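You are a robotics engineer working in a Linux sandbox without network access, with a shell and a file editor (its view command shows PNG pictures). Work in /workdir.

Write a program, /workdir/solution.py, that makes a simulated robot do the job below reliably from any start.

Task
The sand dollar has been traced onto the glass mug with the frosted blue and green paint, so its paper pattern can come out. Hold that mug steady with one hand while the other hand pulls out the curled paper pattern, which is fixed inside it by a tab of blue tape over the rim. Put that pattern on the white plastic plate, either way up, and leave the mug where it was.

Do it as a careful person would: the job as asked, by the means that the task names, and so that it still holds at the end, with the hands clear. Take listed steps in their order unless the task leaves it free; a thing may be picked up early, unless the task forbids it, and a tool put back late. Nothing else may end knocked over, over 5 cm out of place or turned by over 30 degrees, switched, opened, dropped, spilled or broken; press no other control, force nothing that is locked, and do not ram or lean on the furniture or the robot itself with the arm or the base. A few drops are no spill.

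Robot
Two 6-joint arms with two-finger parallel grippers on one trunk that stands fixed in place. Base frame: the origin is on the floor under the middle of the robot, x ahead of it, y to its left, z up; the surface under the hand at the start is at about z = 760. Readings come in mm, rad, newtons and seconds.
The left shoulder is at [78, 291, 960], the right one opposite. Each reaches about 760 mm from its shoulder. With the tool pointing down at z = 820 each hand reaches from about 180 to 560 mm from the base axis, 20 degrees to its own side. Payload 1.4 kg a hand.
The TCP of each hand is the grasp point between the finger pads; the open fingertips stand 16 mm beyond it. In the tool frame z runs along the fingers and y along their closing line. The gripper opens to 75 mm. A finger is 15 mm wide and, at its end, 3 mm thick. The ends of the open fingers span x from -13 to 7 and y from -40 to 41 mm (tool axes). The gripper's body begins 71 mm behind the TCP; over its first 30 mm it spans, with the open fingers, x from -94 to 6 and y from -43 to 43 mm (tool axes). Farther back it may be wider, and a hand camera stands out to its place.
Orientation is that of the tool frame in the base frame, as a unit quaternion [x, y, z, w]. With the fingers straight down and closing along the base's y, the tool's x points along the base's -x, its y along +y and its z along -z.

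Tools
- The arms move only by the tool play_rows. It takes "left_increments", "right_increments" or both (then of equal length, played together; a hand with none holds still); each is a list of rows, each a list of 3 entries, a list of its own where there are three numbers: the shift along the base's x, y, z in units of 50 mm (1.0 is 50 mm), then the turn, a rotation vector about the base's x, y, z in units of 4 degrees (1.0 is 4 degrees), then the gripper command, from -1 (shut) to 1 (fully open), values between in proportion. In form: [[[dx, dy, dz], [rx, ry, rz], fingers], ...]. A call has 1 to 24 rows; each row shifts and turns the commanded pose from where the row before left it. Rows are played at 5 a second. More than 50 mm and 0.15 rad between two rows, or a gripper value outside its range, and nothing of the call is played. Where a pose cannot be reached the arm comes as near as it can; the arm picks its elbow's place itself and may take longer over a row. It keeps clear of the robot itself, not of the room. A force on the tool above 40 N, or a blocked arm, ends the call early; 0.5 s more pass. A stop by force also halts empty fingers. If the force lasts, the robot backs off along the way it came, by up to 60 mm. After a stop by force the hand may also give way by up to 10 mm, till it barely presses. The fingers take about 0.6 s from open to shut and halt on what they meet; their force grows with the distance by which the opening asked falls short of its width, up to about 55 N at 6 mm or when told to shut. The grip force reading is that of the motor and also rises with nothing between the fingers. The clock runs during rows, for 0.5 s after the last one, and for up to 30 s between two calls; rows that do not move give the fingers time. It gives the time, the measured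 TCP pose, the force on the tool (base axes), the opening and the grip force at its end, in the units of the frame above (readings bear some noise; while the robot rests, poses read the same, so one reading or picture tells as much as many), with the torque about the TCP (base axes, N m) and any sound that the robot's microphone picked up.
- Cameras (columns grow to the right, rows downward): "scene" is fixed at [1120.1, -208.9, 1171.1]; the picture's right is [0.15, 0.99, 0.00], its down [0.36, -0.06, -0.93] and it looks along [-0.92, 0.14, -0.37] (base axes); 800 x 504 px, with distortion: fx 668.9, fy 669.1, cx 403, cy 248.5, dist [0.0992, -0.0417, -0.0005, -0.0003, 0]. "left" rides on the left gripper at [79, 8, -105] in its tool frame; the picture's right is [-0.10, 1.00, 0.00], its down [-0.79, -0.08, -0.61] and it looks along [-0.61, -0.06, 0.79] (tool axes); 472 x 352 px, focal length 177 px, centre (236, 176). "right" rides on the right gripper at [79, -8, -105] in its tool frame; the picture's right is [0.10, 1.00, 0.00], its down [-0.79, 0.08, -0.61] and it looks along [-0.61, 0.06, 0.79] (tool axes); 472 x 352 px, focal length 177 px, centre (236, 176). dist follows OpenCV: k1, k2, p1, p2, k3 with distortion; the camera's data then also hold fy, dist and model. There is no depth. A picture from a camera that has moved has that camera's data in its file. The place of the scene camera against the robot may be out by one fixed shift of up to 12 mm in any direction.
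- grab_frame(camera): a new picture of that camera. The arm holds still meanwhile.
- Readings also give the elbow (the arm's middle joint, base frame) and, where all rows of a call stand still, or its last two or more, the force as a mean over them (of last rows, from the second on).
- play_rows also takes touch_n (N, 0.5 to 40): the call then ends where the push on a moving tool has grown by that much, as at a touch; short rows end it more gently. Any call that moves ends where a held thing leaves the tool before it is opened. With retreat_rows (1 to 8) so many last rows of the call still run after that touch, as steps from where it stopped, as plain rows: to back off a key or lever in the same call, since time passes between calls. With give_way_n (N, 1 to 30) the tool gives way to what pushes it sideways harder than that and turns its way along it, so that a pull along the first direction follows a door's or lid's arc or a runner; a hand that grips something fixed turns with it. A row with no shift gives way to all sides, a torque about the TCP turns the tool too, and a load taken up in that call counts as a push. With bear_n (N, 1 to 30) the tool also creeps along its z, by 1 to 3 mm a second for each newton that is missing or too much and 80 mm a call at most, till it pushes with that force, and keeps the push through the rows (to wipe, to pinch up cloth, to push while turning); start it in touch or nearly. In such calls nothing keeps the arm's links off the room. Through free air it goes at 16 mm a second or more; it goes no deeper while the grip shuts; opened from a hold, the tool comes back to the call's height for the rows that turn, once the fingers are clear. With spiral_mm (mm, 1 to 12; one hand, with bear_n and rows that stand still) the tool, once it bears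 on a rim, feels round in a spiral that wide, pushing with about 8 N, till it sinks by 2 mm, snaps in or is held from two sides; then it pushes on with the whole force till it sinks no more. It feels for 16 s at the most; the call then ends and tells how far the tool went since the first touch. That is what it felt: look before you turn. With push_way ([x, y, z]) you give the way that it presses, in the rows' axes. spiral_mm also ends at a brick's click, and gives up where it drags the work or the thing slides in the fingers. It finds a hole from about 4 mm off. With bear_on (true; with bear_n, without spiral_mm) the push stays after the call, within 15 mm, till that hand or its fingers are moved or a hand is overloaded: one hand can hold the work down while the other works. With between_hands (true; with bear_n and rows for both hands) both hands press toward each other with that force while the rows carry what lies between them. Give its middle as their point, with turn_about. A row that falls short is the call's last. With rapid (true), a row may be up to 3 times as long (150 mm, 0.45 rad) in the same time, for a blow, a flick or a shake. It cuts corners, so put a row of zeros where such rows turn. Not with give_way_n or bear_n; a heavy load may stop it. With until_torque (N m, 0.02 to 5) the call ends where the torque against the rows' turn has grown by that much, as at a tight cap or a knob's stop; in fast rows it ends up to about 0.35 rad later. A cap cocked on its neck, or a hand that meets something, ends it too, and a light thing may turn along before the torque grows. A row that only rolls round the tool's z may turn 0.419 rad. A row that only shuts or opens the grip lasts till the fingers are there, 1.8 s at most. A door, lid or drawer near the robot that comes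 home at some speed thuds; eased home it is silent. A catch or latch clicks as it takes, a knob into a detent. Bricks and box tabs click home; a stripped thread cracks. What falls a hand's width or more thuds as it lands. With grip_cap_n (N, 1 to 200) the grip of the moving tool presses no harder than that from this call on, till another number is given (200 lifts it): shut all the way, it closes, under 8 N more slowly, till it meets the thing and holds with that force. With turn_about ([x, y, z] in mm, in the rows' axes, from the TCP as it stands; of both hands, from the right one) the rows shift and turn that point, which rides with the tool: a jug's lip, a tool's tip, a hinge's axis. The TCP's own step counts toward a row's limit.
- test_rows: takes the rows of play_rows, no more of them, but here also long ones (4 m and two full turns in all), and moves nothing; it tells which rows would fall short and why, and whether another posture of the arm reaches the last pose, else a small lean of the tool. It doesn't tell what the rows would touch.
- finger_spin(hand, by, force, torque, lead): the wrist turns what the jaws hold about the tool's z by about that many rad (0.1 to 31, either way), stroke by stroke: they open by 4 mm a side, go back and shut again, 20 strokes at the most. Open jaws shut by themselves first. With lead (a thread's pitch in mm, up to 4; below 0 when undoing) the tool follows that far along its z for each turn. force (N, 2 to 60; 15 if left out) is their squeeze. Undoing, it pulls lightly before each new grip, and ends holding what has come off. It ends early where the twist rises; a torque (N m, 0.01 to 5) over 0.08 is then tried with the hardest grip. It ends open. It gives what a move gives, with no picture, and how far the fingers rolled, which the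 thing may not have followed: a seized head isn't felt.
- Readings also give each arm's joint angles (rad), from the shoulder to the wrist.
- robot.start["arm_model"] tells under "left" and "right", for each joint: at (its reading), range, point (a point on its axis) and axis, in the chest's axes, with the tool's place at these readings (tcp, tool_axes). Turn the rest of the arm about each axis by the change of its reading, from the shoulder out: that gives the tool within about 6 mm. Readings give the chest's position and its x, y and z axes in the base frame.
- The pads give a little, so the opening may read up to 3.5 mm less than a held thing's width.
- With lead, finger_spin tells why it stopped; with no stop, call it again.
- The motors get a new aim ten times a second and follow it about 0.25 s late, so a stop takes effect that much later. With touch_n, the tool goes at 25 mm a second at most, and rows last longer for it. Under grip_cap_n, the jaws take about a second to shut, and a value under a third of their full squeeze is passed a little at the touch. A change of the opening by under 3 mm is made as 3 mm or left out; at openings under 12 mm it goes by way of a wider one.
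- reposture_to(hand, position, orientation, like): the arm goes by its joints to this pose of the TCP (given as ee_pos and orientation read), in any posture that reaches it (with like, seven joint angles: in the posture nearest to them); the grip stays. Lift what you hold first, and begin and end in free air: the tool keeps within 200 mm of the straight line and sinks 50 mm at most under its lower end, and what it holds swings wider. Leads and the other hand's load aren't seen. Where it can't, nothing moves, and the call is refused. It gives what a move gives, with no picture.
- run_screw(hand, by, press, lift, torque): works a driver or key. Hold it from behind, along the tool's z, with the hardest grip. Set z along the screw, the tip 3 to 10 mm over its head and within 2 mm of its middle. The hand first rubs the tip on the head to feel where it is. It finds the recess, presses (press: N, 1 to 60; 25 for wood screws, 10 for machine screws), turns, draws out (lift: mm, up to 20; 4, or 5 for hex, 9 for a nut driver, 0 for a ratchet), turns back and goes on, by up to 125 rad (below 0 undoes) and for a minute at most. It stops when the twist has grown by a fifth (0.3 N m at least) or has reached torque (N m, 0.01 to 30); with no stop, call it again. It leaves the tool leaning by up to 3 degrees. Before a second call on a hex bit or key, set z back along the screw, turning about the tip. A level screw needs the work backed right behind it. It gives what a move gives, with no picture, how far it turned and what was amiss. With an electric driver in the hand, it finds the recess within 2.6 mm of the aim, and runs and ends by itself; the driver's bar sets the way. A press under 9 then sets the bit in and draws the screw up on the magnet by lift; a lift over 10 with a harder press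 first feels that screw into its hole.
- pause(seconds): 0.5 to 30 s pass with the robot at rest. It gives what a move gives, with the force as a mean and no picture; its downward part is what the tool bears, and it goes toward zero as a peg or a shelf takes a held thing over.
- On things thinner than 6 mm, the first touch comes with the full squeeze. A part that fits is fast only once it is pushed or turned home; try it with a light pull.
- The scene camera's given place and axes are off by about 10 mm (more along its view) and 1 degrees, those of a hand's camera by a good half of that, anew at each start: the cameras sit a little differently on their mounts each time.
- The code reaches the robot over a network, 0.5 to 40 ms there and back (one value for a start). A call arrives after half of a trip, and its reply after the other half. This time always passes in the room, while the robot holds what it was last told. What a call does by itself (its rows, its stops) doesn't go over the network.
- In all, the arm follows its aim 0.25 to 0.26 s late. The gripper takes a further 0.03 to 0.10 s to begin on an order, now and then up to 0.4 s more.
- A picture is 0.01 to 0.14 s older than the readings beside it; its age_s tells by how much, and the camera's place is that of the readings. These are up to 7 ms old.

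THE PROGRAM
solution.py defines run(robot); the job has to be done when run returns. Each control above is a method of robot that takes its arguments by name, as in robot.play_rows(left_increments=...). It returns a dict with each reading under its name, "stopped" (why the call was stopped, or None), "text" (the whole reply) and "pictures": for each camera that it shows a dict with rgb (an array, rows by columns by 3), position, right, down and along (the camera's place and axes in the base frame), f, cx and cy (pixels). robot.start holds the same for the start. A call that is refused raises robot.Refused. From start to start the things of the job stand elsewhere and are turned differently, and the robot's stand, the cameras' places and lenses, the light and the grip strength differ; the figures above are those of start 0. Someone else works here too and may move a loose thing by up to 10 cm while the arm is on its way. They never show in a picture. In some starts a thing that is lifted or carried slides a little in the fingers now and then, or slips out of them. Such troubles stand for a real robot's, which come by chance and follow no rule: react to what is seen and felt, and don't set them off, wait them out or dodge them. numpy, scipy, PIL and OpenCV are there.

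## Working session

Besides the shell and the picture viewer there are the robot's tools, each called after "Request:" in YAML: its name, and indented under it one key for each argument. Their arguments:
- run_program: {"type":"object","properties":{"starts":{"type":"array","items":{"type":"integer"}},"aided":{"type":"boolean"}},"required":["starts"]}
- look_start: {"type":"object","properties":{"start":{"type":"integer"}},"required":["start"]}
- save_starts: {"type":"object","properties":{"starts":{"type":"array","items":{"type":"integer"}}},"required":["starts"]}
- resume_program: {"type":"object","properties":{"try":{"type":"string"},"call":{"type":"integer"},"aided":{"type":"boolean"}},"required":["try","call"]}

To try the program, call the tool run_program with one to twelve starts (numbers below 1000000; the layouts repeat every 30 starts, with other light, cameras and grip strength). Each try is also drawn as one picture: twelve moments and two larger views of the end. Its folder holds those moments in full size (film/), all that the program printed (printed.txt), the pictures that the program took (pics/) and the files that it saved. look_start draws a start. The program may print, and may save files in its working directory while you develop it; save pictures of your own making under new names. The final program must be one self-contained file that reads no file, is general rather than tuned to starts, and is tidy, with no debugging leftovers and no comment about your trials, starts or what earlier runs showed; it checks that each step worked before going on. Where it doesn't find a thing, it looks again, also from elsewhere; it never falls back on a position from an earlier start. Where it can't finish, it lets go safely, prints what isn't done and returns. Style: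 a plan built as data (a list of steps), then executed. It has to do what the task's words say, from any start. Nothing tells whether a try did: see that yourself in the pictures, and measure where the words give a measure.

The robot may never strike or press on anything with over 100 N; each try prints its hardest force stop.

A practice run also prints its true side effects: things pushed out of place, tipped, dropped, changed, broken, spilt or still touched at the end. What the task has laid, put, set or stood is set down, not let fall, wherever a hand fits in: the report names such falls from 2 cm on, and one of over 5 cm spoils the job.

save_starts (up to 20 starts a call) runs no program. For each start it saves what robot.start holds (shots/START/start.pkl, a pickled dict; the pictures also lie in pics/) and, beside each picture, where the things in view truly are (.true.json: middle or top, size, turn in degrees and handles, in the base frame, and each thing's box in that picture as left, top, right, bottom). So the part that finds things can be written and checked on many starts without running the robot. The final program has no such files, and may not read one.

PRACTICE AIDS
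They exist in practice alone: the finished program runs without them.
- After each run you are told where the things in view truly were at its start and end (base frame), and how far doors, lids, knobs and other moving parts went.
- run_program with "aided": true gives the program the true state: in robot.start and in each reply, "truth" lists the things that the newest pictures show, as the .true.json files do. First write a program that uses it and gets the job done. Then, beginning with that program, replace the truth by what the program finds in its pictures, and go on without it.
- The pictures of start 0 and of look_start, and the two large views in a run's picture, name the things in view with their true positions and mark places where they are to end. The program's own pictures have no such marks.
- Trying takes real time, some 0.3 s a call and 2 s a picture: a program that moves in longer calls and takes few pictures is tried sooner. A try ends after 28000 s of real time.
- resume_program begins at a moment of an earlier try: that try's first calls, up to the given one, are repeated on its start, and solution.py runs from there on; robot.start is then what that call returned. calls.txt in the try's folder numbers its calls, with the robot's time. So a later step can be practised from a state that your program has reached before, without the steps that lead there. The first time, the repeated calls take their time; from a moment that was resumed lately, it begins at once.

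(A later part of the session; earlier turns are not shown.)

```bash
cd /workdir && cat src/e_robot.py
```

```text
# ------------------------------------------------------------------ moving

# The gaps to keep on the way to the other arm, the mug, the table and the trunk, and how fast they widen from a closer start.
MARGINS, WIDENING = np.array([30, 45, 130, 25]), np.array([0, 80, 0, 0])
LAG = np.array([3.5, 9.5, 6, 6.5, 5, 4]) / 1000  # how far friction keeps each joint behind its command


class Trouble(Exception):
    """A step didn't work."""


class Arms:
    """The robot's two arms and their cameras."""

    def __init__(self, robot):
        self.robot, self.readings = robot, robot.start
        self.openings = {hand: 75.0 for hand in SIDE}
        self.leads = {hand: np.zeros(6) for hand in SIDE}  # how far the joints' commands are ahead of their readings
        self.mounts = {hand: nominal_mount(hand) + (0.0,) for hand in SIDE}
        for hand in SIDE:
            self.view(hand)

    def pose(self, hand):
        return (np.array(self.readings[hand + '_ee_pos'], float),
                Rotation.from_quat(self.readings[hand + '_orientation']).as_matrix())

    def joints(self, hand):
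        return joints_for(hand, *self.pose(hand))

    def balls(self, hand):
        return arm_at(hand, self.joints(hand))[2]

    def width(self, hand):
        return self.readings[hand + '_width']

    def view(self, hand):
        """What a hand's camera sees now; its mount is measured anew till the fingers' outline fits well."""
        picture = self.robot.grab_frame(camera=hand)['pictures'][hand]
        if self.mounts[hand][2] < 0.9 and self.width(hand) > 60:
            measured = calibrate_mount(View(picture, *nominal_mount(hand)), self.width(hand))
            if measured[2] > max(self.mounts[hand][2], 0.6):
                self.mounts[hand] = measured
        (p, R), (place, axes, _) = self.pose(hand), self.mounts[hand]
        view = View(picture, p + R @ place, R @ axes)
        view.free = clear_of_hand(View(picture, place, axes), self.width(hand))
        return view

    def pivot(self, hand):
        """The point about which a hand mostly tilts away from its reading: under or over its wrist."""
        p, R = self.pose(hand)
        return p - (TOOL_LENGTH + WRIST_LINK) * R[:, 2] * [1, 1, 0]

    def levelled(self, hand, ring, height):
        """Where a level ring that a hand sees truly lies: its slant in the picture is an error in the hand's reading."""
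        centre = self.pivot(hand) + (ring.centre - self.pivot(hand)) @ tilt_to(ring.normal)
        return np.r_[centre[:2], height] if abs(centre[2] - height) < 30 else None

    def play(self, hand, steps, **options):
        """Play shifts and turns of a tool; tells whether a touch that was asked for ended them."""
        rows = [[(shift / 50).tolist(), (np.degrees(rotvec) / 4).tolist(), self.openings[hand] / 37.5 - 1]
                for shift, rotvec in steps]
        for first in range(0, len(rows), 24):
            aim = self.pose(hand)[0] + sum(shift for shift, _ in steps[first:first + 24])
            try:
                self.readings = self.robot.play_rows(**{hand + '_increments': rows[first:first + 24]}, **options)
            except self.robot.Refused as refusal:
                raise Trouble(f'the {hand} arm refused to move: {refusal}') from None
            stop = self.readings['stopped']
            if stop and 'touch_n' in options and 'held thing' not in stop:
                return True
            if stop and not ('blocked' in stop and np.linalg.norm(aim - self.pose(hand)[0]) < 35):
                raise Trouble(stop)
        return False

    def follow(self, hand, places, axes, pace, **options):
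        """Move along closely spaced poses that begin at the present one, at up to a pace in mm a row."""
        turns = Rotation.from_matrix(axes)
        lengths = np.max([np.linalg.norm(np.diff(places, axis=0), axis=1), 280 * (turns[1:] * turns[:-1].inv()).magnitude(),
                          220 * np.abs(np.diff(joints_for(hand, places, axes)[:, :3], axis=0)).max(1)], 0)
        along = np.r_[0, np.cumsum(lengths + 1e-6)]
        count = math.ceil(along[-1] / pace)
        shares = np.ones(1) if count == 1 else np.r_[0.5, np.ones(count - 1), 0.5]
        stops = np.clip(np.r_[0, np.cumsum(shares)] / shares.sum(), 0, 1) * along[-1]
        places = np.stack([np.interp(stops, along, column) for column in places.T], 1)
        return self.lead_through(hand, places, Slerp(along, turns)(stops).as_matrix(), **options)

    def lead_through(self, hand, places, axes, **options):
        """Play a row for each pose after the present one, with each joint's command ahead by what friction takes."""
        q, leads = joints_for(hand, places, axes), [self.leads[hand]]
        low, high = np.clip(leads[0], -2.5 * LAG, -LAG), np.clip(leads[0], LAG, 2.5 * LAG)
        for step in np.diff(q, axis=0):
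            leads.append(np.clip(leads[-1] + 5 * step, low, high) if step.any() else leads[-1])
        (plain, plain_axes, _), (ahead, ahead_axes, _) = arm_at(hand, q), arm_at(hand, q + leads)
        axes = ahead_axes @ np.swapaxes(plain_axes, 1, 2) @ axes
        self.leads[hand] = np.zeros(6)
        touched = self.play(hand, list(zip(np.diff(places + ahead - plain, axis=0), map(turn_between, axes, axes[1:]))), **options)
        if not self.readings['stopped']:
            self.leads[hand] = np.clip(leads[-1] + 0.7 * (q[-1] - self.joints(hand)), -5 * LAG, 5 * LAG)
        return touched

    def ease(self, hand):
        """Take the joints' leads back, so that friction holds a hand evenly where it is."""
        q, leads = self.joints(hand), self.leads[hand]
        (p, R, _), (ahead, ahead_axes, _) = arm_at(hand, q), arm_at(hand, q + leads)
        self.leads[hand] = np.zeros(6)
        self.play(hand, [(p - ahead, turn_between(ahead_axes, R))])

    def move(self, hand, p, R, pace=15, **options):
        """Move in a straight line."""
        here, axes = self.pose(hand)
        return self.follow(hand, np.array([here, p]), np.array([axes, R]), pace, **options)

    def shift(self, hand, by, pace=15, **options):
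        p, R = self.pose(hand)
        return self.move(hand, p + by, R, pace, **options)

    def settle(self, hand, p, R, within=2.5, pace=15):
        """Move in a straight line, then make up for what the soft joints leave; tells how far off the hand ends."""
        for attempt in range(4):
            self.move(hand, p, R, pace)
            miss = np.linalg.norm(p - self.pose(hand)[0])
            if not within + attempt * 0.7 < miss < 20 - 3 * attempt:
                break
        return miss

    def reach(self, hand, p, R, within=2.5):
        if self.settle(hand, p, R, within) > 9:
            raise Trouble(f"the {hand} hand didn't get to its place")

    def lower(self, hand, p, R):
        """Go down to a pose in short steps, or ease off what holds the hand up before; gives the least height reached."""

        def held_up(aim):
            self.move(hand, aim, R, 9)
            return self.pose(hand)[0][2] > aim[2] + 4.5

        start = self.pose(hand)[0]
        for aim in np.linspace(start, p, 2 + int(np.linalg.norm(p - start) / 8))[1:]:
            if held_up(aim) and held_up(aim):
                touching = self.pose(hand)[0]
                self.settle(hand, touching + 4 * UP, R)
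                return touching[2]
        return self.pose(hand)[0][2]

    def travel(self, hand, goal, mug, loads, pace):
        """Go to joint angles, clear of other arm, mug, table and trunk, and with the hands' loads clear as well."""
        other, other_radii = loaded_arm(OTHER[hand], self.joints(OTHER[hand]), loads[OTHER[hand]])

        def gaps(q):
            balls, radii = loaded_arm(hand, q, loads[hand])
            height = table_gap(balls, radii)
            return np.stack([arm_gap(balls, other, radii, other_radii), mug_gap(balls, mug, radii) if mug else height, height,
                             trunk_gap(balls)], -1)

        routes = (find_route(hand, self.joints(hand), goal, gaps, *needs) for needs in ((MARGINS, WIDENING), (0.55 * MARGINS, 0)))
        corners = next((route for route in routes if route is not None), None)
        if corners is None or gaps(goal)[0] < 5:
            raise Trouble(f'the {hand} arm has no clear way')
        self.by_joints(hand, corners, pace)

    def by_joints(self, hand, corners, pace):
        q = np.concatenate([np.linspace(a, b, 30) for a, b in zip(corners, corners[1:])])
        self.follow(hand, *arm_at(hand, q)[:2], pace)

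    def raised(self, hand, by):
        """The joint angles that lift a hand from the shoulder, which even a stretched arm can do."""
        return self.joints(hand) - np.array([0, by / (apart(self.pose(hand)[0], base_of(hand)) - 20), 0, 0, 0, 0])

    def open(self, hand, opening, rows=3, **options):
        self.openings[hand] = opening
        self.lead_through(hand, *(np.array([part] * (rows + 1)) for part in self.pose(hand)), **options)

    def shut(self, hand, force):
        """Close the fingers with a force at the most; gives the width of what they hold."""
        self.open(hand, 0.0, 7, grip_cap_n=force)
        return self.width(hand)
```

```bash
cd /workdir && cat src/f_job.py
```

```text
# ------------------------------------------------------------------ the job

AREA = (np.array([230.0, -560.0]), np.array([700.0, 520.0]))
LOOK_AT = [(440, 130), (440, -220), (470, 340), (520, -30), (450, -420), (330, 20), (580, 180), (330, 260), (570, -250)]
ON_RIM, IN_HAND, LOOSE, ON_PLATE = 'on the rim', 'in the hand', 'loose', 'on the plate'
WALL_WIDTH, TAB_WIDTH, TAB_BREADTH = (2, 8.5), (7, 14), (16, 36)
RIM_OPENING, PICK_OPENING = 32.0, 48.0
LIGHT_GRIP, FIRM_GRIP, LIFTING_GRIP = 7.5, 25, 45
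SWING = 8.0  # how far a mug that is lifted by one side swings in under the hand


def in_area(place):
    return place is not None and (AREA[0] < place[:2]).all() and (place[:2] < AREA[1]).all()


class Job:
    """What is known of the things, and the steps that work on them."""

    def __init__(self, robot):
        self.arms = Arms(robot)
        self.plate = self.mug = self.roles = None
        self.home, self.fetched = None, False  # where the mug stood when first gripped, and whether it's been carried off
        self.aloft = None  # the hand that has lifted the mug, and its height at the grip
        self.pattern = ON_RIM
        self.carrier, self.held = None, np.zeros((0, 3))  # the hand with the pattern, and its outline in the tool frame
        self.tools = SLANTS  # the tool's axes with which it can be laid down
        self.last_at = None  # where the pattern last was, once it's loose
        self.clear_height = 0.0  # how high that hand has to be before it moves off
        self.at_rim = {}  # the grips that hands are at, or on their way into
        self.failed = []  # the grips that went wrong, as (hand, grip)
        self.layings = 0  # how often a hand has set out to lay the pattern down

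    # -------------------------------------------------------------- getting about

    def go(self, hand, goal):
        loads = {who: self.held if who == self.carrier else self.held[:0] for who in SIDE}
        self.arms.travel(hand, goal, self.mug, loads, 25 if hand == self.carrier else 35)

    def park(self, hand):
        if np.abs(self.arms.joints(hand) - PARKED[hand]).max() > 0.15:
            self.go(hand, PARKED[hand])

    def looks_at(self, target, distances):
        """Views of a place as (hand, view), from the nearer hand first."""
        for hand in sorted(SIDE, key=lambda hand: apart(target, base_of(hand)) + 300 * (hand == self.carrier)):
            goal = next((goal for goal in (lookout(hand, target, distance) for distance in distances) if goal is not None), None)
            if goal is not None:
                if arm_gap(arm_at(hand, goal)[2], self.arms.balls(OTHER[hand])) < 60:
                    self.park(OTHER[hand])
                self.go(hand, goal)
                yield hand, self.arms.view(hand)

    def looks_round(self, first=None):
        """Views of the table: of a likely place, or else from where the hands are, and then of one part after another."""
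        if first is None:
            yield from ((hand, self.arms.view(hand)) for hand in SIDE)
        for x, y in ([] if first is None else [first[:2]]) + LOOK_AT:
            yield from itertools.islice(self.looks_at(np.array([x, y, 810.0]), (330, 400)), 1)

    # -------------------------------------------------------------- finding the things

    def plate_seen(self, hand, view):
        places = (self.arms.levelled(hand, ring, PLATE_RIM_Z) for ring in plates_in(view, *AREA) if ring.support > 0.55)
        return next(filter(in_area, places), None)

    def mug_seen(self, hand, view, support):
        """The mug with the pattern, or the one near where it last stood, and whether the tab is on its rim; or None."""
        for ring in rims_in(view, *AREA):
            centre = self.arms.levelled(hand, ring, RIM_Z)
            tab = tab_on(view, ring) if self.pattern in (ON_RIM, LOOSE) else None
            if ring.support < support or not in_area(centre) or apart(centre, self.plate) < 110:
                continue
            if tab is not None or (self.mug and apart(centre, self.mug.centre) < 130):
                return Mug(centre, UP, self.mug.tab if tab is None else tab), tab is not None
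        return None

    def find_plate(self):
        for look in self.looks_round(self.plate):
            glimpse = self.plate_seen(*look)
            for close in () if glimpse is None else self.looks_at(glimpse, (290, 340, 400)):
                plate = self.plate_seen(*close)
                if plate is not None:
                    self.plate = plate
                    return
        raise Trouble("the plate isn't to be seen")

    def find_mug(self):
        for look in self.looks_round(self.mug and self.mug.centre):
            glimpse = self.mug_seen(*look, 0.33)
            for close in self.looks_at(glimpse[0].centre, (225, 290)) if glimpse else ():
                sight = self.mug_seen(*close, 0.5)
                if sight:
                    self.mug, taped = sight
                    if self.pattern in (ON_RIM, LOOSE):
                        self.pattern = ON_RIM if taped else LOOSE
                    return
        raise Trouble("the mug isn't to be seen")

    # -------------------------------------------------------------- working at the mug

    def rim_seen(self, hand, expected, trust):
        """The mug as a hand near it sees it; a camera too low over the rim leaves what's expected as it is."""
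        view = self.arms.view(hand)
        height = (view.place - expected.centre) @ expected.normal
        if height < 30:
            return expected
        ring = rim_near(view, self.arms.pivot(hand), expected, trust)
        if ring.support < 0.3:
            raise Trouble(f"the {hand} hand doesn't see the mug where it stood")
        tab = tab_on(view, ring) if height > 85 and self.pattern == ON_RIM else None
        if tab is not None and abs(wrapped(tab - expected.tab)) > 0.35:
            raise Trouble('the mug has been turned')
        return Mug(ring.centre, ring.normal, expected.tab if tab is None else tab)

    def pinch_rim(self, hand, grip, force, widths):
        """Bring the open fingers down over the rim, looking again on the way, and shut them; gives the mug as seen."""
        arms = self.arms
        arms.openings[hand] = RIM_OPENING
        self.go(hand, joints_for(hand, *grip_pose(self.mug, grip, HOVER)))
        self.at_rim[hand], seen = grip, self.mug
        for trust, rise, within in ((0, 62, 6), (0.25, grip.depth + 19, 4), (0.25, 0, 2.5)):
            seen = self.rim_seen(hand, seen, trust)
            arms.reach(hand, *grip_pose(seen, grip, rise), within)
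        arms.ease(hand)
        if not widths[0] < arms.shut(hand, force) < widths[1]:
            raise Trouble(f'the {hand} fingers missed their grip on the rim')
        return seen

    def release_mug(self):
        """Open the hands that are at the rim, and take them out the way they came."""
        for hand, grip in reversed(list(self.at_rim.items())):
            self.arms.open(hand, RIM_OPENING)
            p, R = self.arms.pose(hand)
            rise = min(RIM_Z + grip.p[2] + HOVER - p[2], HOVER - 10)
            if rise > 10:
                self.arms.shift(hand, rise * R @ (grip.way_in @ grip.R))
            del self.at_rim[hand]

    def set_mug_down(self):
        """Lower the lifted mug till the table takes it."""
        (hand, height), self.aloft = self.aloft, None
        for _ in range(3):
            above = self.arms.pose(hand)[0][2] - height
            touched = self.arms.shift(hand, -(above + 7) * UP, 4, touch_n=7)
            if self.arms.pose(hand)[0][2] < height + (9 if touched else -2):
                break

    def carry_mug(self, carry):
        """Lift the mug a little by its wall, set it down at the target, and see where it has come to stand."""
        arms, hand = self.arms, carry.hand
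        self.park(OTHER[hand])
        self.pinch_rim(hand, carry.grip, LIFTING_GRIP, WALL_WIDTH)
        p, R = arms.pose(hand)
        self.home, self.fetched, self.aloft = self.home or self.mug, True, (hand, p[2])
        goal = grip_pose(carry.target, carry.grip)[0]
        shift = goal - grip_pose(self.mug, carry.grip)[0] + SWING * unit((carry.target.centre - goal) * [1, 1, 0])
        arms.shift(hand, 16 * UP, 6)
        spin, self.mug = turn((carry.target.tab - self.mug.tab) * UP), carry.target
        arms.settle(hand, p + shift + 12 * UP, spin @ R, 3, 10)
        self.set_mug_down()
        self.release_mug()
        self.find_mug()

    def fetch_mug(self):
        self.roles = choose_roles(self.mug, self.plate, self.failed)
        awkward = not self.roles or self.roles.cost > 17 or len(self.failed) > 1 and self.roles.cost > 7.5
        fetch = awkward and choose_fetch(self.mug, self.plate)
        if fetch:
            self.carry_mug(fetch)
            self.roles = choose_roles(self.mug, self.plate) or choose_roles(fetch.target, self.plate)
        if not self.roles:
            raise Trouble("the hands can't reach the mug")

    def return_mug(self):
        """Carry the mug back if it doesn't stand where it did."""
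        for allowed in (12 if self.fetched else 30, 12, 20):
            carry = choose_carry(self.mug, self.home)
            if apart(self.mug.centre, self.home.centre) < allowed and abs(wrapped(self.mug.tab - self.home.tab)) < 0.3:
                break
            if not np.isfinite(carry.cost):
                raise Trouble("the hands can't reach the mug")
            self.carry_mug(carry)
        if apart(self.mug.centre, self.home.centre) > 30:
            raise Trouble("the mug doesn't come to stand in its place")

    def hold_mug(self):
        self.park(self.roles.puller)
        self.pinch_rim(self.roles.holder, self.roles.hold, FIRM_GRIP, WALL_WIDTH)
        self.home = self.home or self.mug

    def pull_pattern(self):
        """Draw the pattern up by its tab, with a light grip that doesn't cant the tab on the wall."""
        arms, hand, holder = self.arms, self.roles.puller, self.roles.holder
        seen = self.pinch_rim(hand, self.roles.pinch, LIGHT_GRIP, TAB_WIDTH)
        (p, R), steady, wall, frame = arms.pose(hand), arms.pose(holder), arms.width(holder), mug_frame(seen)
        if not WALL_WIDTH[0] < wall < WALL_WIDTH[1]:
            raise Trouble('the mug is no longer held')
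        del self.at_rim[hand]
        self.pattern, self.carrier, self.clear_height = IN_HAND, hand, p[2] + self.roles.pull[-1, 2] + 12
        self.held, self.tools = (PATTERN @ frame.T + seen.centre - p) @ R, SLANTS
        leaning = R
        for aim in p + self.roles.pull @ frame.T:
            arms.move(hand, aim, leaning, 8)
            if arms.pose(holder)[0][2] > steady[0][2] + 3.5 or arms.width(holder) > wall + 1:
                self.pattern, self.carrier, self.at_rim[hand] = ON_RIM, None, self.roles.pinch
                arms.move(holder, *steady, 5)
                arms.move(hand, p + 2 * UP, R, 5)
                raise Trouble('the mug came up with the tab')
            if 'other arm' in arms.readings['text']:
                leaning = turn(0.17 * frame[:, 1]) @ leaning
                arms.move(hand, aim, leaning, 8)
        if arms.shut(hand, FIRM_GRIP) < 4:
            raise Trouble('the tab slipped out of the fingers')
        self.lift_pattern()

    def lift_pattern(self):
        """Raise the pattern till its lower edge is well over the rim, as far as the other arm leaves room."""
        arms, hand = self.arms, self.carrier
        for _ in range(3):
            lack = self.clear_height - arms.pose(hand)[0][2]
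            goal = arms.raised(hand, lack + 8)
            if lack < 5 or arm_gap(arm_at(hand, goal)[2], arms.balls(OTHER[hand])) < 12:
                break
            arms.by_joints(hand, [arms.joints(hand), goal], 10)

    # -------------------------------------------------------------- working at the plate

    def plate_ahead(self, laying):
        """The plate's rim as the hand with the pattern sees it from near its laying pose; None if it isn't seen there."""
        hand, best = self.carrier, None
        for goal in laying_lookouts(hand, self.held, laying, self.plate, self.mug):
            self.go(hand, goal)
            for ring in plates_in(self.arms.view(hand), self.plate[:2] - 110, self.plate[:2] + 110)[:1]:
                place = self.arms.levelled(hand, ring, PLATE_RIM_Z)
                if place is not None and apart(place, self.plate) < 35 and ring.support > (best.support if best else 0.42):
                    best = ring
            if best and best.support > 0.55:
                break
        return best

    def lay_pattern(self):
        """Lay the pattern on the plate by sight; by touch if that has failed twice although the plate is there."""
        arms, hand = self.arms, self.carrier
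        self.park(OTHER[hand])
        self.lift_pattern()
        laying = choose_laying(hand, self.held, self.tools, self.plate, self.mug)
        if not laying:
            raise Trouble("the plate is out of the hand's reach")
        self.layings += 1
        ring = self.plate_ahead(laying)
        if ring:
            arms.reach(hand, *laying_pose(ring, laying, 35), 4)
            closer = fit_plate(arms.view(hand), ring.centre, ring.normal, 0.02)
            if closer.support > 0.15 and np.linalg.norm(closer.centre - ring.centre) < 15:
                self.set_pattern_down(*laying_pose(closer if closer.support > 0.45 else ring, laying))
                return
        if self.layings <= 2:
            raise Trouble("the plate isn't to be seen where it stood")
        self.lay_by_touch(self.plate, laying)

    def lay_by_touch(self, spot, laying):
        level = Ring(np.r_[spot[:2], PLATE_RIM_Z], UP, 0)
        self.go(self.carrier, joints_for(self.carrier, *laying_pose(level, laying, 60)))
        self.set_pattern_down(*laying_pose(level, laying, -25))

    def set_pattern_down(self, p, R):
        """Lower the pattern to a pose or till it touches, open the fingers a little and draw them off it."""
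        arms, hand = self.arms, self.carrier
        arms.lower(hand, p, R)
        self.pattern, self.carrier, self.last_at = LOOSE, None, p
        for _ in range(2):
            arms.open(hand, arms.width(hand) + 8)
        p, R = arms.pose(hand)
        for share in (0.3, 1):
            arms.move(hand, p + share * way_back(R) + 6 * UP, R, 8)
        arms.shift(hand, 65 * UP)

    def put_pattern_aside(self):
        """Lay a pattern that can't be brought onto the plate as near to it as the hand gets."""
        for spot in np.linspace(self.plate, [330, 150 * SIDE[self.carrier], PLATE_RIM_Z], 5):
            laying = choose_laying(self.carrier, self.held, self.tools, spot, self.mug)
            if laying:
                self.lay_by_touch(spot, laying)
                return
        raise Trouble('there is no place for it')

    def pattern_seen(self, view, near, within):
        """The loose pattern within a distance of a place, unless it's in the mug; or None."""
        return next((lying for lying in patterns_in(view, near[:2] - within, near[:2] + within)
                     if apart(lying.disc, near) < within and apart(lying.disc, self.mug.centre) > 55), None)

    def check_pattern(self):
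        for _, view in self.looks_at(self.plate, (260, 320, 400)):
            for ring in plates_in(view, self.plate[:2] - 110, self.plate[:2] + 110):
                lying = self.pattern_seen(view, ring.centre, 100)
                if lying and apart((lying.disc + lying.tab) / 2, ring.centre) < 70:
                    self.pattern = ON_PLATE
                    return
        raise Trouble("the pattern isn't to be seen on the plate")

    def find_pattern(self):
        """Look for the loose pattern round where it last was."""
        near = self.mug.centre if self.last_at is None else self.last_at
        for _, view in itertools.chain(self.looks_at(np.r_[near[:2], LYING_Z], (320, 400)), self.looks_round(self.plate)):
            glimpse = self.pattern_seen(view, near, 260)
            for _, close in self.looks_at(glimpse.disc, (240, 300, 380)) if glimpse else ():
                lying = self.pattern_seen(close, glimpse.disc, 60)
                if lying:
                    return lying
        raise Trouble("the pattern isn't to be seen")

    def pick_pattern_up(self):
        """Take a pattern that has fallen beside the plate by the sides of its tab."""
        arms, lying = self.arms, self.find_pattern()
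        self.last_at = lying.disc
        if apart((lying.disc + lying.tab) / 2, self.plate) < 65:
            return
        pick = choose_pick(lying, self.plate, self.mug)
        if not pick:
            raise Trouble("the fingers can't get at the pattern")
        hand, grip = pick
        self.park(OTHER[hand])
        arms.openings[hand] = 75.0
        self.go(hand, joints_for(hand, *grip_pose(tab_spot(lying), grip, HOVER)))
        lying = self.pattern_seen(arms.view(hand), lying.disc, 45) or lying
        arms.openings[hand] = PICK_OPENING
        p, R = grip_pose(tab_spot(lying), grip)
        above = p + 6 * unit(lying.tab - lying.disc) + 32 * UP
        arms.reach(hand, above, R, 4)
        error = arms.lower(hand, above - 54 * UP, R) - p[2]
        arms.shift(hand, 6 * UP, 6)
        tab = tape_near(arms.view(hand), lying.tab + error * UP)
        if tab is None:
            raise Trouble("the pattern's tab isn't between the fingers")
        lying = Lying(lying.disc + tab - lying.tab, tab)
        for rise in (9, 2):
            arms.settle(hand, grip_pose(tab_spot(lying), grip)[0] + rise * UP, R, 3, 6)
        if not TAB_BREADTH[0] < arms.shut(hand, 12) < TAB_BREADTH[1]:
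            arms.open(hand, PICK_OPENING)
            raise Trouble("the fingers missed the pattern's tab")
        self.pattern, self.carrier, self.clear_height = IN_HAND, hand, RIM_Z + 50
        self.held, self.tools = flat_load(lying, *arms.pose(hand))
        arms.shift(hand, 60 * grip.way_in, 10)

    # -------------------------------------------------------------- backing off

    def take_stock(self):
        """After a trouble: note the grip that failed, and whether the pattern is still held."""
        self.failed += list(self.at_rim.items())[-1:]
        if self.carrier and self.arms.width(self.carrier) < 4:
            self.pattern, self.carrier, self.last_at = LOOSE, None, self.arms.pose(self.carrier)[0]

    def raise_hands(self):
        for hand in SIDE:
            p, R = self.arms.pose(hand)
            if p[2] < RIM_Z + 20:
                self.arms.settle(hand, np.r_[p[:2], RIM_Z + 35], R, 10)
        if self.carrier:
            self.lift_pattern()

    def clear_hands(self):
        for hand in SIDE:
            self.park(hand)


# ------------------------------------------------------------------ the plan

Step = namedtuple('Step', 'name action needed', defaults=[lambda job: True])
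Stage = namedtuple('Stage', 'aim attempts steps')

# What a trouble may have left to be done before anything else.
BACK_OFF = [
    Step('set the mug down', Job.set_mug_down, lambda job: job.aloft),
    Step('let go of the mug', Job.release_mug, lambda job: job.at_rim),
    Step('raise the hands', Job.raise_hands),
]

PLAN = [
    Stage('the pattern is to lie on the plate', 6, [
        Step('find the plate', Job.find_plate),
        Step('find the mug', Job.find_mug),
        Step('have the mug within reach of both hands', Job.fetch_mug, lambda job: job.pattern == ON_RIM),
        Step('hold the mug', Job.hold_mug, lambda job: job.pattern == ON_RIM),
        Step('pull the pattern out', Job.pull_pattern, lambda job: job.pattern == ON_RIM),
        Step('let go of the mug', Job.release_mug, lambda job: job.at_rim),
        Step('pick the fallen pattern up', Job.pick_pattern_up, lambda job: job.pattern == LOOSE),
        Step('lay the pattern on the plate', Job.lay_pattern, lambda job: job.pattern == IN_HAND),
        Step('see that the pattern lies on the plate', Job.check_pattern),
    ]),
    Stage('the hands are to be empty', 2, [
        Step('put the pattern aside', Job.put_pattern_aside, lambda job: job.pattern == IN_HAND),
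    ]),
    Stage('the mug is to stand where it was', 3, [
        Step('see where the mug stands', Job.find_mug, lambda job: job.home),
        Step('carry the mug back', Job.return_mug, lambda job: job.home),
    ]),
    Stage('the hands are to be clear', 3, [
        Step('park the arms', Job.clear_hands),
    ]),
]


def work_through(job, stage):
    """Take a stage's steps in order; after a trouble, back off and begin again. Tells whether they all worked."""
    for _ in range(stage.attempts):
        try:
            for step in BACK_OFF + stage.steps:
                if step.needed(job):
                    step.action(job)
            return True
        except (Trouble, ValueError, IndexError) as trouble:
            print(f"Couldn't {step.name}: {trouble}.")
            job.take_stock()
    return False


def run(robot):
    job = Job(robot)
    undone = [stage.aim for stage in PLAN if not work_through(job, stage)]
    print(f"Not done: {'; '.join(undone)}." if undone else 'Done.')
```

```bash
cd /workdir && cat src/b_vision.py src/z_dev.py
```

```text
# ------------------------------------------------------------------ seeing

# A finger's outline as its camera sees it, in the tool frame, with y counted from the pad.
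FINGER_OUTER = np.array([[6, 2.59, 14], [6, 3.17, 11], [6, 3.88, 7], [6, 4.61, 3], [6, 5.33, -1], [6, 6.22, -6],
                         [6, 7.53, -12], [6, 10.83, -20], [6, 14.21, -28], [6, 17.6, -36], [6, 20.98, -44]])
FINGER_INNER = np.array([[-4.84, 0, 15], [-8.13, 0, 12], [-11.65, 0, 8], [-16.01, 0, 3], [-21.12, 0.19, -3],
                         [-27.0, 0.5, -10], [-33.68, 0.88, -18], [-40.49, 1.28, -26]])
FINGER_TIP = np.array([[5.5, 1.5, 16], [4, 2, 8]])

Ring = namedtuple('Ring', 'centre normal support')
Mug = namedtuple('Mug', 'centre normal tab')
Lying = namedtuple('Lying', 'disc tab')


def nominal_mount(hand):
    """The hand camera's place and axes in the tool frame, as built."""
    s = SIDE[hand]
    axes = np.array([[-0.0975 * s, 0.9952, 0], [-0.7868, -0.0769 * s, -0.6123], [-0.6094, -0.06 * s, 0.7906]]).T
    return np.array([79.0, 8 * s, -105.0]), Rotation.from_matrix(axes).as_matrix()


def sample(image, uv, order=1):
    return map_coordinates(image, [uv[..., 1], uv[..., 0]], order=order, mode='nearest')


def blur(image, sigma):
    return cv2.GaussianBlur(image, (0, 0), sigma)


class View:
    """A hand camera's picture, with the camera's place and axes (columns: right, down, along) in some frame."""

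    def __init__(self, picture, place, axes):
        self.rgb = picture['rgb'].astype(np.float32)
        self.grey = self.rgb.mean(2)
        self.place, self.axes = place, axes
        self.f, self.middle = picture['f'], np.array([picture['cx'], picture['cy']]) - 0.5
        self.free = np.ones(self.grey.shape, np.float32)
        red, green, blue = cv2.split(blur(self.rgb, 0.6))
        self.blue = (((blue - red) / (blue + red + 12) > 0.24) & (blue > 1.18 * green + 2)).astype(np.float32)

    def project(self, points, shift=0.0, tilt=np.eye(3)):
        seen = (points - self.place - shift) @ tilt @ self.axes
        return seen[..., :2] / np.maximum(seen[..., 2:], 1.0) * self.f + self.middle

    def on_plane(self, uv, point, normal=UP):
        xy = (uv - self.middle) / self.f
        rays = np.concatenate([xy, np.ones_like(xy[..., :1])], -1) @ self.axes.T
        return self.place + rays * (((point - self.place) @ normal) / (rays @ normal))[..., None]

    def shows(self, uv):
        return map_coordinates(self.free, [uv[..., 1], uv[..., 0]], order=0, cval=0.0) > 0.5

    def scale_at(self, point):
        return self.f / np.linalg.norm(point - self.place)

    def dark_lines(self, scale):
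        """How much darker than its surroundings each pixel of a line as thin as the rim is."""
        smooth, size = blur(self.grey, 0.7), int(6 * scale) * 2 + 3
        ground = cv2.morphologyEx(smooth, cv2.MORPH_CLOSE, cv2.getStructuringElement(cv2.MORPH_ELLIPSE, (size, size)))
        return (ground - smooth) / (ground + 25)

    def plan_view(self, image, low, high, z, step):
        """An image redrawn from above on a level plane: the grid's places, its values, and where they are seen."""
        x, y = np.meshgrid(np.arange(low[0], high[0], step), np.arange(low[1], high[1], step))
        places = np.stack([x, y, np.full_like(x, z)], -1)
        uv = self.project(places)
        return places, sample(image, uv), self.shows(uv).astype(np.float32)


def on_finger(points, side, width):
    return (points + [0, width / 2, 0]) * [1, side, 1]


def calibrate_mount(view, width):
    """The camera's true place and axes in the tool frame, from the fingers' outline, and the share of it that fits."""
    edges = [on_finger(part, side, width) for side in (-1, 1) for part in (FINGER_OUTER, FINGER_INNER)]
    tips = [on_finger(FINGER_TIP, side, width) for side in (-1, 1)]
    points = np.vstack(edges + [tip[:1] for tip in tips])
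    outward = [unit(np.gradient(view.project(edge), axis=0))[:, ::-1] * [way, -way] for edge, way in zip(edges, (-1, 1, 1, -1))]
    outward = np.vstack(outward + [unit(-np.diff(view.project(tip), axis=0)) for tip in tips])
    level = np.log(blur(view.grey, 1.2) + 20)
    steps = np.arange(-18, 18.1, 1.3)
    shifts = np.stack(np.meshgrid(steps, steps, steps), -1).reshape(-1, 1, 3)
    uv = view.project(points, shifts)
    contrast = np.minimum(sample(level, uv + 2 * outward) - sample(level, uv - 1.5 * outward), 0.8).mean(1)
    x = np.r_[shifts[contrast.argmax(), 0], 0, 0, 0]
    spread = np.array([5, 5, 6, 0.005, 0.005, 0.005])
    for reach in (3.5, 2.5, 2.0):
        lines = view.project(points, x[:3], turn(x[3:]))[:, None] + np.arange(-reach, reach, 0.1)[:, None] * outward[:, None]
        slope = np.gradient(sample(blur(view.grey, 0.6), lines, 3), 0.1, axis=1)
        found, strong = lines[np.arange(len(lines)), slope.argmax(1)], slope.max(1) > 8
        fit = least_squares(
            lambda v: np.r_[dot(view.project(points, v[:3], turn(v[3:])) - found, outward) * strong / 0.25, v / spread],
            x, loss='cauchy', f_scale=1.5, x_scale=spread)
        x = fit.x
    return view.place + x[:3], turn(x[3:]) @ view.axes, np.mean(strong & (np.abs(fit.fun[:len(points)]) < 2.5))


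def clear_of_hand(view, width):
    """Where the hand's own fingers and body leave the picture free; the view is given in the tool frame."""
    covered = np.zeros(view.grey.shape, np.uint8)
    finger = np.vstack([FINGER_TIP[:1], FINGER_OUTER, [[6, 27, -70], [6, 0, -70], [-94, 0, -64]], FINGER_INNER[::-1]])
    for side in (-1, 1):
        cv2.fillPoly(covered, [np.round(view.project(on_finger(finger, side, width))).astype(np.int32)], 1)
    half = max(width / 2 + 28, 45)
    body = np.array([[x, y, z] for x in (-94, 6) for y in (-half, half) for z in (-62, -130)], float)
    cv2.fillConvexPoly(covered, cv2.convexHull(np.round(view.project(body)).astype(np.int32)), 1)
    return 1.0 - cv2.dilate(covered, np.ones((5, 5), np.uint8)).astype(np.float32)


def ring_votes(places, seen, evidence, radii, step, most):
    """The likeliest middles (place, radius, score) of level rings, given the evidence for a ring's piece by direction."""
    angles = np.arange(40) * 2 * math.pi / 40
    pieces = [(evidence(math.cos(a), math.sin(a)) * seen).astype(np.float32) for a in angles]
    scores = np.zeros((len(radii),) + seen.shape, np.float32)
    for score, radius in zip(scores, radii):
        for angle, piece in zip(angles, pieces):
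            move = np.array([[1, 0, -radius / step * math.cos(angle)], [0, 1, -radius / step * math.sin(angle)]])
            score += cv2.warpAffine(piece, move, seen.shape[::-1]) / len(angles)
    best, found = scores.max(0), []
    for _ in range(most):
        row, column = np.unravel_index(best.argmax(), best.shape)
        found.append((places[row, column], radii[scores[:, row, column].argmax()], float(best[row, column])))
        cv2.circle(best, (int(column), int(row)), int(14 / step), -1.0, -1)
    return found


def fit_ring(view, centre, radius, normal, evidence, floor, reaches, slack, noise):
    """Fit a ring of known size to the strongest evidence along lines across it."""
    scale = max(view.scale_at(centre), 0.8)
    near_tape = cv2.dilate(view.blue, np.ones((5, 5), np.uint8))
    x = np.r_[centre, 0, 0]

    def drawn(v):
        return view.project(circle(v[:3], radius, turn([v[3], v[4], 0]) @ normal, 120))

    for reach in reaches:
        uv = drawn(x)
        across = unit(np.roll(uv, -1, 0) - np.roll(uv, 1, 0))[:, ::-1] * [1, -1]
        across *= np.sign(dot(across, uv - uv.mean(0)))[:, None]
        s = np.arange(-reach, reach, 0.1) * scale
        strength = evidence(uv[:, None] + s[:, None] * across[:, None], 0.1 * scale)
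        best, peak = strength.argmax(1), strength.max(1)
        weight = np.maximum(strength - 0.6 * peak[:, None], 0) * (np.abs(s - s[best, None]) < 2.5 * scale)
        found = uv + across * (dot(weight, s) / (weight.sum(1) + 1e-9))[:, None]
        use = (peak > floor) & (best > 0) & (best < len(s) - 1) & view.shows(found) & (sample(near_tape, found) < 0.1)
        fit = least_squares(lambda v: np.r_[dot(drawn(v) - found, across) * use / noise, v[3:] / slack, (v[:3] - centre) / 40],
                            x, loss='cauchy', f_scale=4 if reach > 4.5 else 1.5, x_scale=[1, 1, 1, 0.02, 0.02])
        x = fit.x
    return Ring(x[:3], turn([x[3], x[4], 0]) @ normal, float(np.mean(use & (np.abs(fit.fun[:120]) < 2.5))))


def fit_rim(view, centre, normal=UP, slack=0.06):
    scale = view.scale_at(centre)
    dark = blur(view.dark_lines(scale), max(0.5, 0.5 * scale))
    return fit_ring(view, centre, RIM_R, normal, lambda lines, _: sample(dark, lines, 3), 0.08, (6, 4, 3, 2.5), slack, 0.3)


def line_finder(level, sigma, full):
    """A function that tells how clearly each pixel lies on a dark line across a direction, given by cosine and sine."""
    gy, gx = np.gradient(blur(level, sigma))
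    (gxy, gxx), gyy = np.gradient(gx), np.gradient(gy, axis=0)

    def dark_line(c, s):
        across = gxx * c * c + 2 * gxy * c * s + gyy * s * s
        return np.clip((across - np.abs(gxx + gyy - across)) * sigma ** 2 - 0.4 * sigma * np.abs(gx * c + gy * s), 0, full) / full

    return dark_line


def rim_near(view, pivot, mug, trust):
    """The rim that fits best near where it's expected, given that the hand's reading is off by a tilt about a pivot.

    A rim farther than some millimetres from there has to fit better by the trust in that expectation."""
    scale = view.scale_at(mug.centre)
    dark_line = line_finder(np.log(blur(view.grey, 0.5) + 20), max(0.8, 0.8 * scale), 0.04)
    grow = np.ones((2 * round(1.2 * scale) + 1,) * 2, np.uint8)
    lines = np.array([cv2.dilate((dark_line(math.cos(a), math.sin(a)) * view.free).astype(np.float32), grow)
                      for a in np.arange(8) * math.pi / 8])
    tape = blur(view.blue, 2 * scale)

    def expected(normal):
        return pivot + tilt_to(normal) @ tilt_to(mug.normal).T @ (mug.centre - pivot)

    def likelihood(centre, normal):
        off, tab = centre - expected(normal), centre + tilt_to(normal) @ (TAB_R * bearing(mug.tab) - 3 * UP)
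        surprise = dot(off, off) / 4000 + trust * np.minimum(dot(centre - mug.centre, centre - mug.centre) / 120, 1)
        return 0.12 * sample(tape, view.project(tab)) - surprise - 4 * np.sum((normal - mug.normal) ** 2)

    steps = np.arange(-18, 19, 3.0)
    shifts = np.stack(np.meshgrid(steps, steps, steps), -1).reshape(-1, 3)
    guesses = []
    for tilt in itertools.product(np.radians([-6, -3, 0, 3, 6]), repeat=2):
        normal = turn([*tilt, 0]) @ mug.normal
        centres = expected(normal) + shifts
        uv = view.project(centres[:, None] + circle(np.zeros(3), RIM_R, normal, 48))
        along = np.gradient(uv[len(uv) // 2], axis=0)
        way = np.round(np.arctan2(along[:, 0], -along[:, 1]) * 8 / math.pi).astype(int) % 8
        column, row = np.clip(np.round(uv), 0, np.subtract(view.grey.shape[::-1], 1)).astype(int).transpose(2, 0, 1)
        score = lines[way, row, column].mean(1) + likelihood(centres, normal)
        guesses += [(score[k], centres[k], normal) for k in np.argsort(-score)[:2]]
    rings = [fit_rim(view, centre, normal, 0.04) for _, centre, normal in sorted(guesses, key=lambda guess: -guess[0])[:14]]
    return max(rings, key=lambda ring: ring.support + likelihood(ring.centre[None], ring.normal)[0])


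def rims_in(view, low, high):
    """The rings of the mug's size and height that a picture shows within a rectangle of the table, the best first."""
    level = np.log(blur(view.grey, 0.5) + 20)
    places, flat, seen = view.plan_view(level, np.subtract(low, 70), np.add(high, 70), RIM_Z, 2.0)
    rings = []
    for place, radius, _ in ring_votes(places, seen, line_finder(flat, 1.3, 0.025), np.arange(46, 65, 2.0), 2.0, 4):
        ring = fit_rim(view, view.place + (place - view.place) * RIM_R / radius)
        if ring.support > 0.25 and ring.normal[2] > math.cos(0.2):
            rings.append(ring)
    return sorted(rings, key=lambda ring: -ring.support)


def tab_on(view, ring):
    """The bearing of the tab of blue tape on a rim, or None; a tab that has come unstuck hangs a little lower."""
    count = 720
    tape = blur(view.blue, 0.8) * view.free

    def tape_at(radius, height):
        return sample(tape, view.project(circle(ring.centre + height * ring.normal, radius, ring.normal, count)))

    beside = (tape_at(70, 10) + tape_at(45, 16)) / 2
    tabs = []
    for doubt, cover in ((0, tape_at(55.5, 1.5) > 0.3), (1.2, tape_at(54.5, -2.5) > 0.3)):
        first = int(np.argmin(cover))
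        change = np.diff(np.r_[np.roll(cover, -first), False].astype(int))
        for a, b in zip(np.nonzero(change > 0)[0] + 1 + first, np.nonzero(change < 0)[0] + 1 + first):
            length = (b - a) * 2 * math.pi / count * TAB_R
            if 18 < length < 46:
                misfit = doubt + abs(length - 28) / 10 + beside[np.arange(a, b) % count].mean() * 3
                tabs.append((misfit, (a + b - 1) * math.pi / count))
    return min(tabs)[1] if tabs else None


def coolness(view):
    """How much bluer than the table each pixel is; the white plate is a little so, in light and shade alike.

    Pixels that are too bright to have a tint get that of their neighbours."""
    level = np.log(view.rgb + 10)
    sound = (view.rgb.max(2) < 252).astype(np.float32)
    tint = (level[..., 2] - level[..., :2].mean(2)) * sound
    tint = (blur(tint, 1.0) + 0.05 * blur(tint, 6)) / (blur(sound, 1.0) + 0.05 * blur(sound, 6) + 1e-6)
    return np.clip(tint - np.median(tint[view.free * sound > 0]), -0.05, 0.08)


def fit_plate(view, centre, normal=UP, slack=0.06):
    cool = blur(coolness(view), 0.8)
    return fit_ring(view, centre, PLATE_R, normal, lambda lines, step: -np.gradient(sample(cool, lines, 3), step, axis=1),
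                    0.004, (8, 5, 3, 3), slack, 0.5)


def plates_in(view, low, high):
    """The discs of the plate's size that a picture shows within a rectangle of the table, the best first."""
    places, flat, seen = view.plan_view(coolness(view), np.subtract(low, 130), np.add(high, 130), PLATE_RIM_Z, 3.0)
    gy, gx = np.gradient(blur(flat, 1.5))

    def cool_inside(c, s):
        return np.clip(-(gx * c + gy * s) - np.abs(gy * c - gx * s), 0, 0.005) / 0.005

    rings = []
    for place, radius, _ in ring_votes(places, seen, cool_inside, np.arange(86, 128, 3.0), 3.0, 2):
        lean = 0.09 * unit((place - view.place) * [1, 1, 0])
        for normal in (UP, unit(UP + lean), unit(UP - lean)):
            ring = fit_plate(view, view.place + (place - view.place) * PLATE_R / radius, normal)
            astray = np.abs(ring.centre[:2] - np.clip(ring.centre[:2], low, high)).max()
            if ring.support > 0.35 and ring.normal[2] > math.cos(0.2) and astray < 50:
                rings.append(ring)
    return sorted(rings, key=lambda ring: -ring.support)


def tape_near(view, place):
    """The middle of the blue tape that lies near a place and at its height, or None."""
    places, blue, seen = view.plan_view(view.blue, place[:2] - 30, place[:2] + 30, place[2], 1.0)
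    tape = (blue * seen > 0.5) & (np.linalg.norm(places - place, axis=-1) < 30)
    return places[tape].mean(0) if tape.sum() > 150 else None


def patterns_in(view, low, high):
    """The places within a rectangle of the table where a black disc lies with a blue tab beside it."""
    step = 1.5
    places, grey, seen = view.plan_view(view.grey, np.subtract(low, 60), np.add(high, 60), LYING_Z, step)
    blue = (sample(view.blue, view.project(places)) > 0.5) & (seen > 0)
    ground = cv2.morphologyEx(blur(grey, 2), cv2.MORPH_CLOSE, np.ones((51, 51), np.uint8))
    dark = (grey < 0.55 * ground) & (seen > 0) & (cv2.dilate(blue.astype(np.uint8), np.ones((5, 5), np.uint8)) == 0)

    def patches(mask, least, most):
        brush = cv2.getStructuringElement(cv2.MORPH_ELLIPSE, (7, 7))
        mask = cv2.morphologyEx(cv2.morphologyEx(mask.astype(np.uint8), cv2.MORPH_CLOSE, brush), cv2.MORPH_OPEN, brush)
        count, labels, stats, _ = cv2.connectedComponentsWithStats(mask)
        return [places[labels == k].mean(0) for k in range(1, count) if least < stats[k, cv2.CC_STAT_AREA] * step ** 2 < most]

    pairs = [Lying(disc, tab) for disc in patches(dark, 750, 2800) for tab in patches(blue, 220, 1500)]
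    return sorted((pair for pair in pairs if 26 < apart(*pair) < 58), key=lambda pair: abs(apart(*pair) - 41))


# ---- development hooks
import pickle, os
np.set_printoptions(precision=1,suppress=True,linewidth=190)
LOG=[]; _run=run; FULL=open('full.txt','w') if __name__!='solution' or not os.path.exists('mk.sh') else open(os.devnull,'w')
_print=print
def print(*a): _print(*a); _print(*a,file=FULL,flush=True)
def note(*a): _print(*a,file=FULL,flush=True)
def _t(arms): return 't%.0f'%arms.readings['time_s']
def _wrap(cls,name,after):
    f=getattr(cls,name)
    def g(self,*a,**k):
        r=f(self,*a,**k); after(self,r,*a,**k); return r
    setattr(cls,name,g)
_wrap(Arms,'view',lambda s,v,h:LOG.append((h,v.rgb.astype(np.uint8),v.f,v.middle,v.place,v.axes,v.free.astype(bool),s.pose(h),s.readings['time_s'])))
_wrap(Arms,'shut',lambda s,w,h,f:note('   ',_t(s),'shut',h,w,s.readings[h+'_grip_force'],s.pose(h)[0]))
_wrap(Arms,'move',lambda s,r,h,p,R,*a,**k:note('          ',_t(s),'move',h,p,'miss',s.pose(h)[0]-p,np.degrees(turn_between(R,s.pose(h)[1])),'q',np.round(s.joints(h)*100).astype(int),s.readings[h+'_force']))
_wrap(Job,'mug_seen',lambda s,r,h,v,sup:note('   ',_t(s.arms),'mug',h,r and (r[0].centre[:2],round(math.degrees(r[0].tab)),r[1])))
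_wrap(Job,'plate_seen',lambda s,r,h,v:note('   ',_t(s.arms),'plate',h,r))
_play=Arms.play
def _p(self,hand,steps,**o):
    try: return _play(self,hand,steps,**o)
    finally:
        x=[l[:90] for l in self.readings.get('text','').split('\n') if l and not l.startswith(('left','right','chest','time','truth','stops so'))]
        if x or 'touch_n' in o: note('   ',_t(self),hand,self.pose(hand)[0],self.readings[hand+'_force'],self.width(hand),x)
Arms.play=_p
_fp=fit_plate
def fit_plate(view,centre,normal=UP,slack=0.06):
    r=_fp(view,centre,normal,slack)
    if slack<0.05: note('       fit_plate',r.centre-centre,np.degrees(r.normal[:2]),'sup %.2f h %.0f'%(r.support,(view.place-r.centre)@r.normal))
    return r
_rn=rim_near
def rim_near(view,pivot,mug,trust):
    r=_rn(view,pivot,mug,trust); t=tab_on(view,r); note('       rim #%d'%(len(LOG)-1),r.centre-mug.centre,np.degrees(r.normal[:2]),'sup %.2f h %.0f'%(r.support,(view.place-r.centre)@r.normal),t and round(math.degrees(wrapped(t-mug.tab)))); return r
_pi=patterns_in
def patterns_in(view,low,high):
    r=_pi(view,low,high); note('       patterns #%d'%(len(LOG)-1),r); return r
def _d(g): return (round(math.degrees(math.atan2(g.p[1],g.p[0]))%360),round(math.degrees(math.asin(-g.R[2,0]))))
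def _step(st):
    def act(job):
        note(_t(job.arms),st.name)
        try: st.action(job)
        except Trouble: raise
        except Exception:
            import traceback; print(traceback.format_exc()); raise
        if st.action is Job.fetch_mug and job.roles: print('roles',job.roles.puller,'%.1f'%job.roles.cost,_d(job.roles.pinch),_d(job.roles.hold),job.roles.pull[-1,1],'fetched' if job.home else '')
    return st._replace(action=act)
PLAN=[g._replace(steps=[_step(s) for s in g.steps]) for g in PLAN]; BACK_OFF=[_step(s) for s in BACK_OFF]
CALLS=[]
class Spy:
    def __init__(s,robot):
        s.r=robot; s.start=robot.start; s.Refused=robot.Refused; CALLS.append((None,{k:v for k,v in robot.start.items() if k!='pictures'}))
    def grab_frame(s,**k): return s.r.grab_frame(**k)
    def play_rows(s,**k):
        r=s.r.play_rows(**k); CALLS.append((k,{a:v for a,v in r.items() if a!='pictures'})); return r
def run(robot):
    try: _run(Spy(robot))
    finally: pickle.dump(LOG,open('log.pkl','wb')); pickle.dump(CALLS,open('calls.pkl','wb'))
_wrap(Arms,'by_joints',lambda s,r,h,c,pace:note('          ',_t(s),'joints',h,len(c),'at',s.pose(h)[0],'miss',s.pose(h)[0]-arm_at(h,c[-1])[0]))
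_fr=find_route
def find_route(h,a,b,g,m,w):
    import time; t=time.process_time(); r=_fr(h,a,b,g,m,w)
    if r is None or len(r)>2: note('           route',w,None if r is None else len(r),g(a),g(b),'%.1fs'%(time.process_time()-t))
    return r
_ease=Arms.ease
def _e(s,h):
    p=s.pose(h)[0]; f=s.readings[h+'_force']; l=s.leads[h]/LAG; _ease(s,h); note('           ease',h,l,s.pose(h)[0]-p,f,s.readings[h+'_force'])
Arms.ease=_e
_rs=Job.rim_seen
def _rs2(s,h,e,t):
    r=_rs(s,h,e,t); s.arms.last=(r,s.at_rim[h]); return r
Job.rim_seen=_rs2
DEPTHS=[]
_e2=Arms.ease
def _e3(s,h):
    _e2(s,h); v=s.view(h); seen,grip=s.last
    DEPTHS.append((h,len(LOG)-1,tuple(seen),tuple(grip),s.pivot(h),s.pose(h),s.width(OTHER[h]))); pickle.dump(DEPTHS,open('depths.pkl','wb'))
Arms.ease=_e3
```

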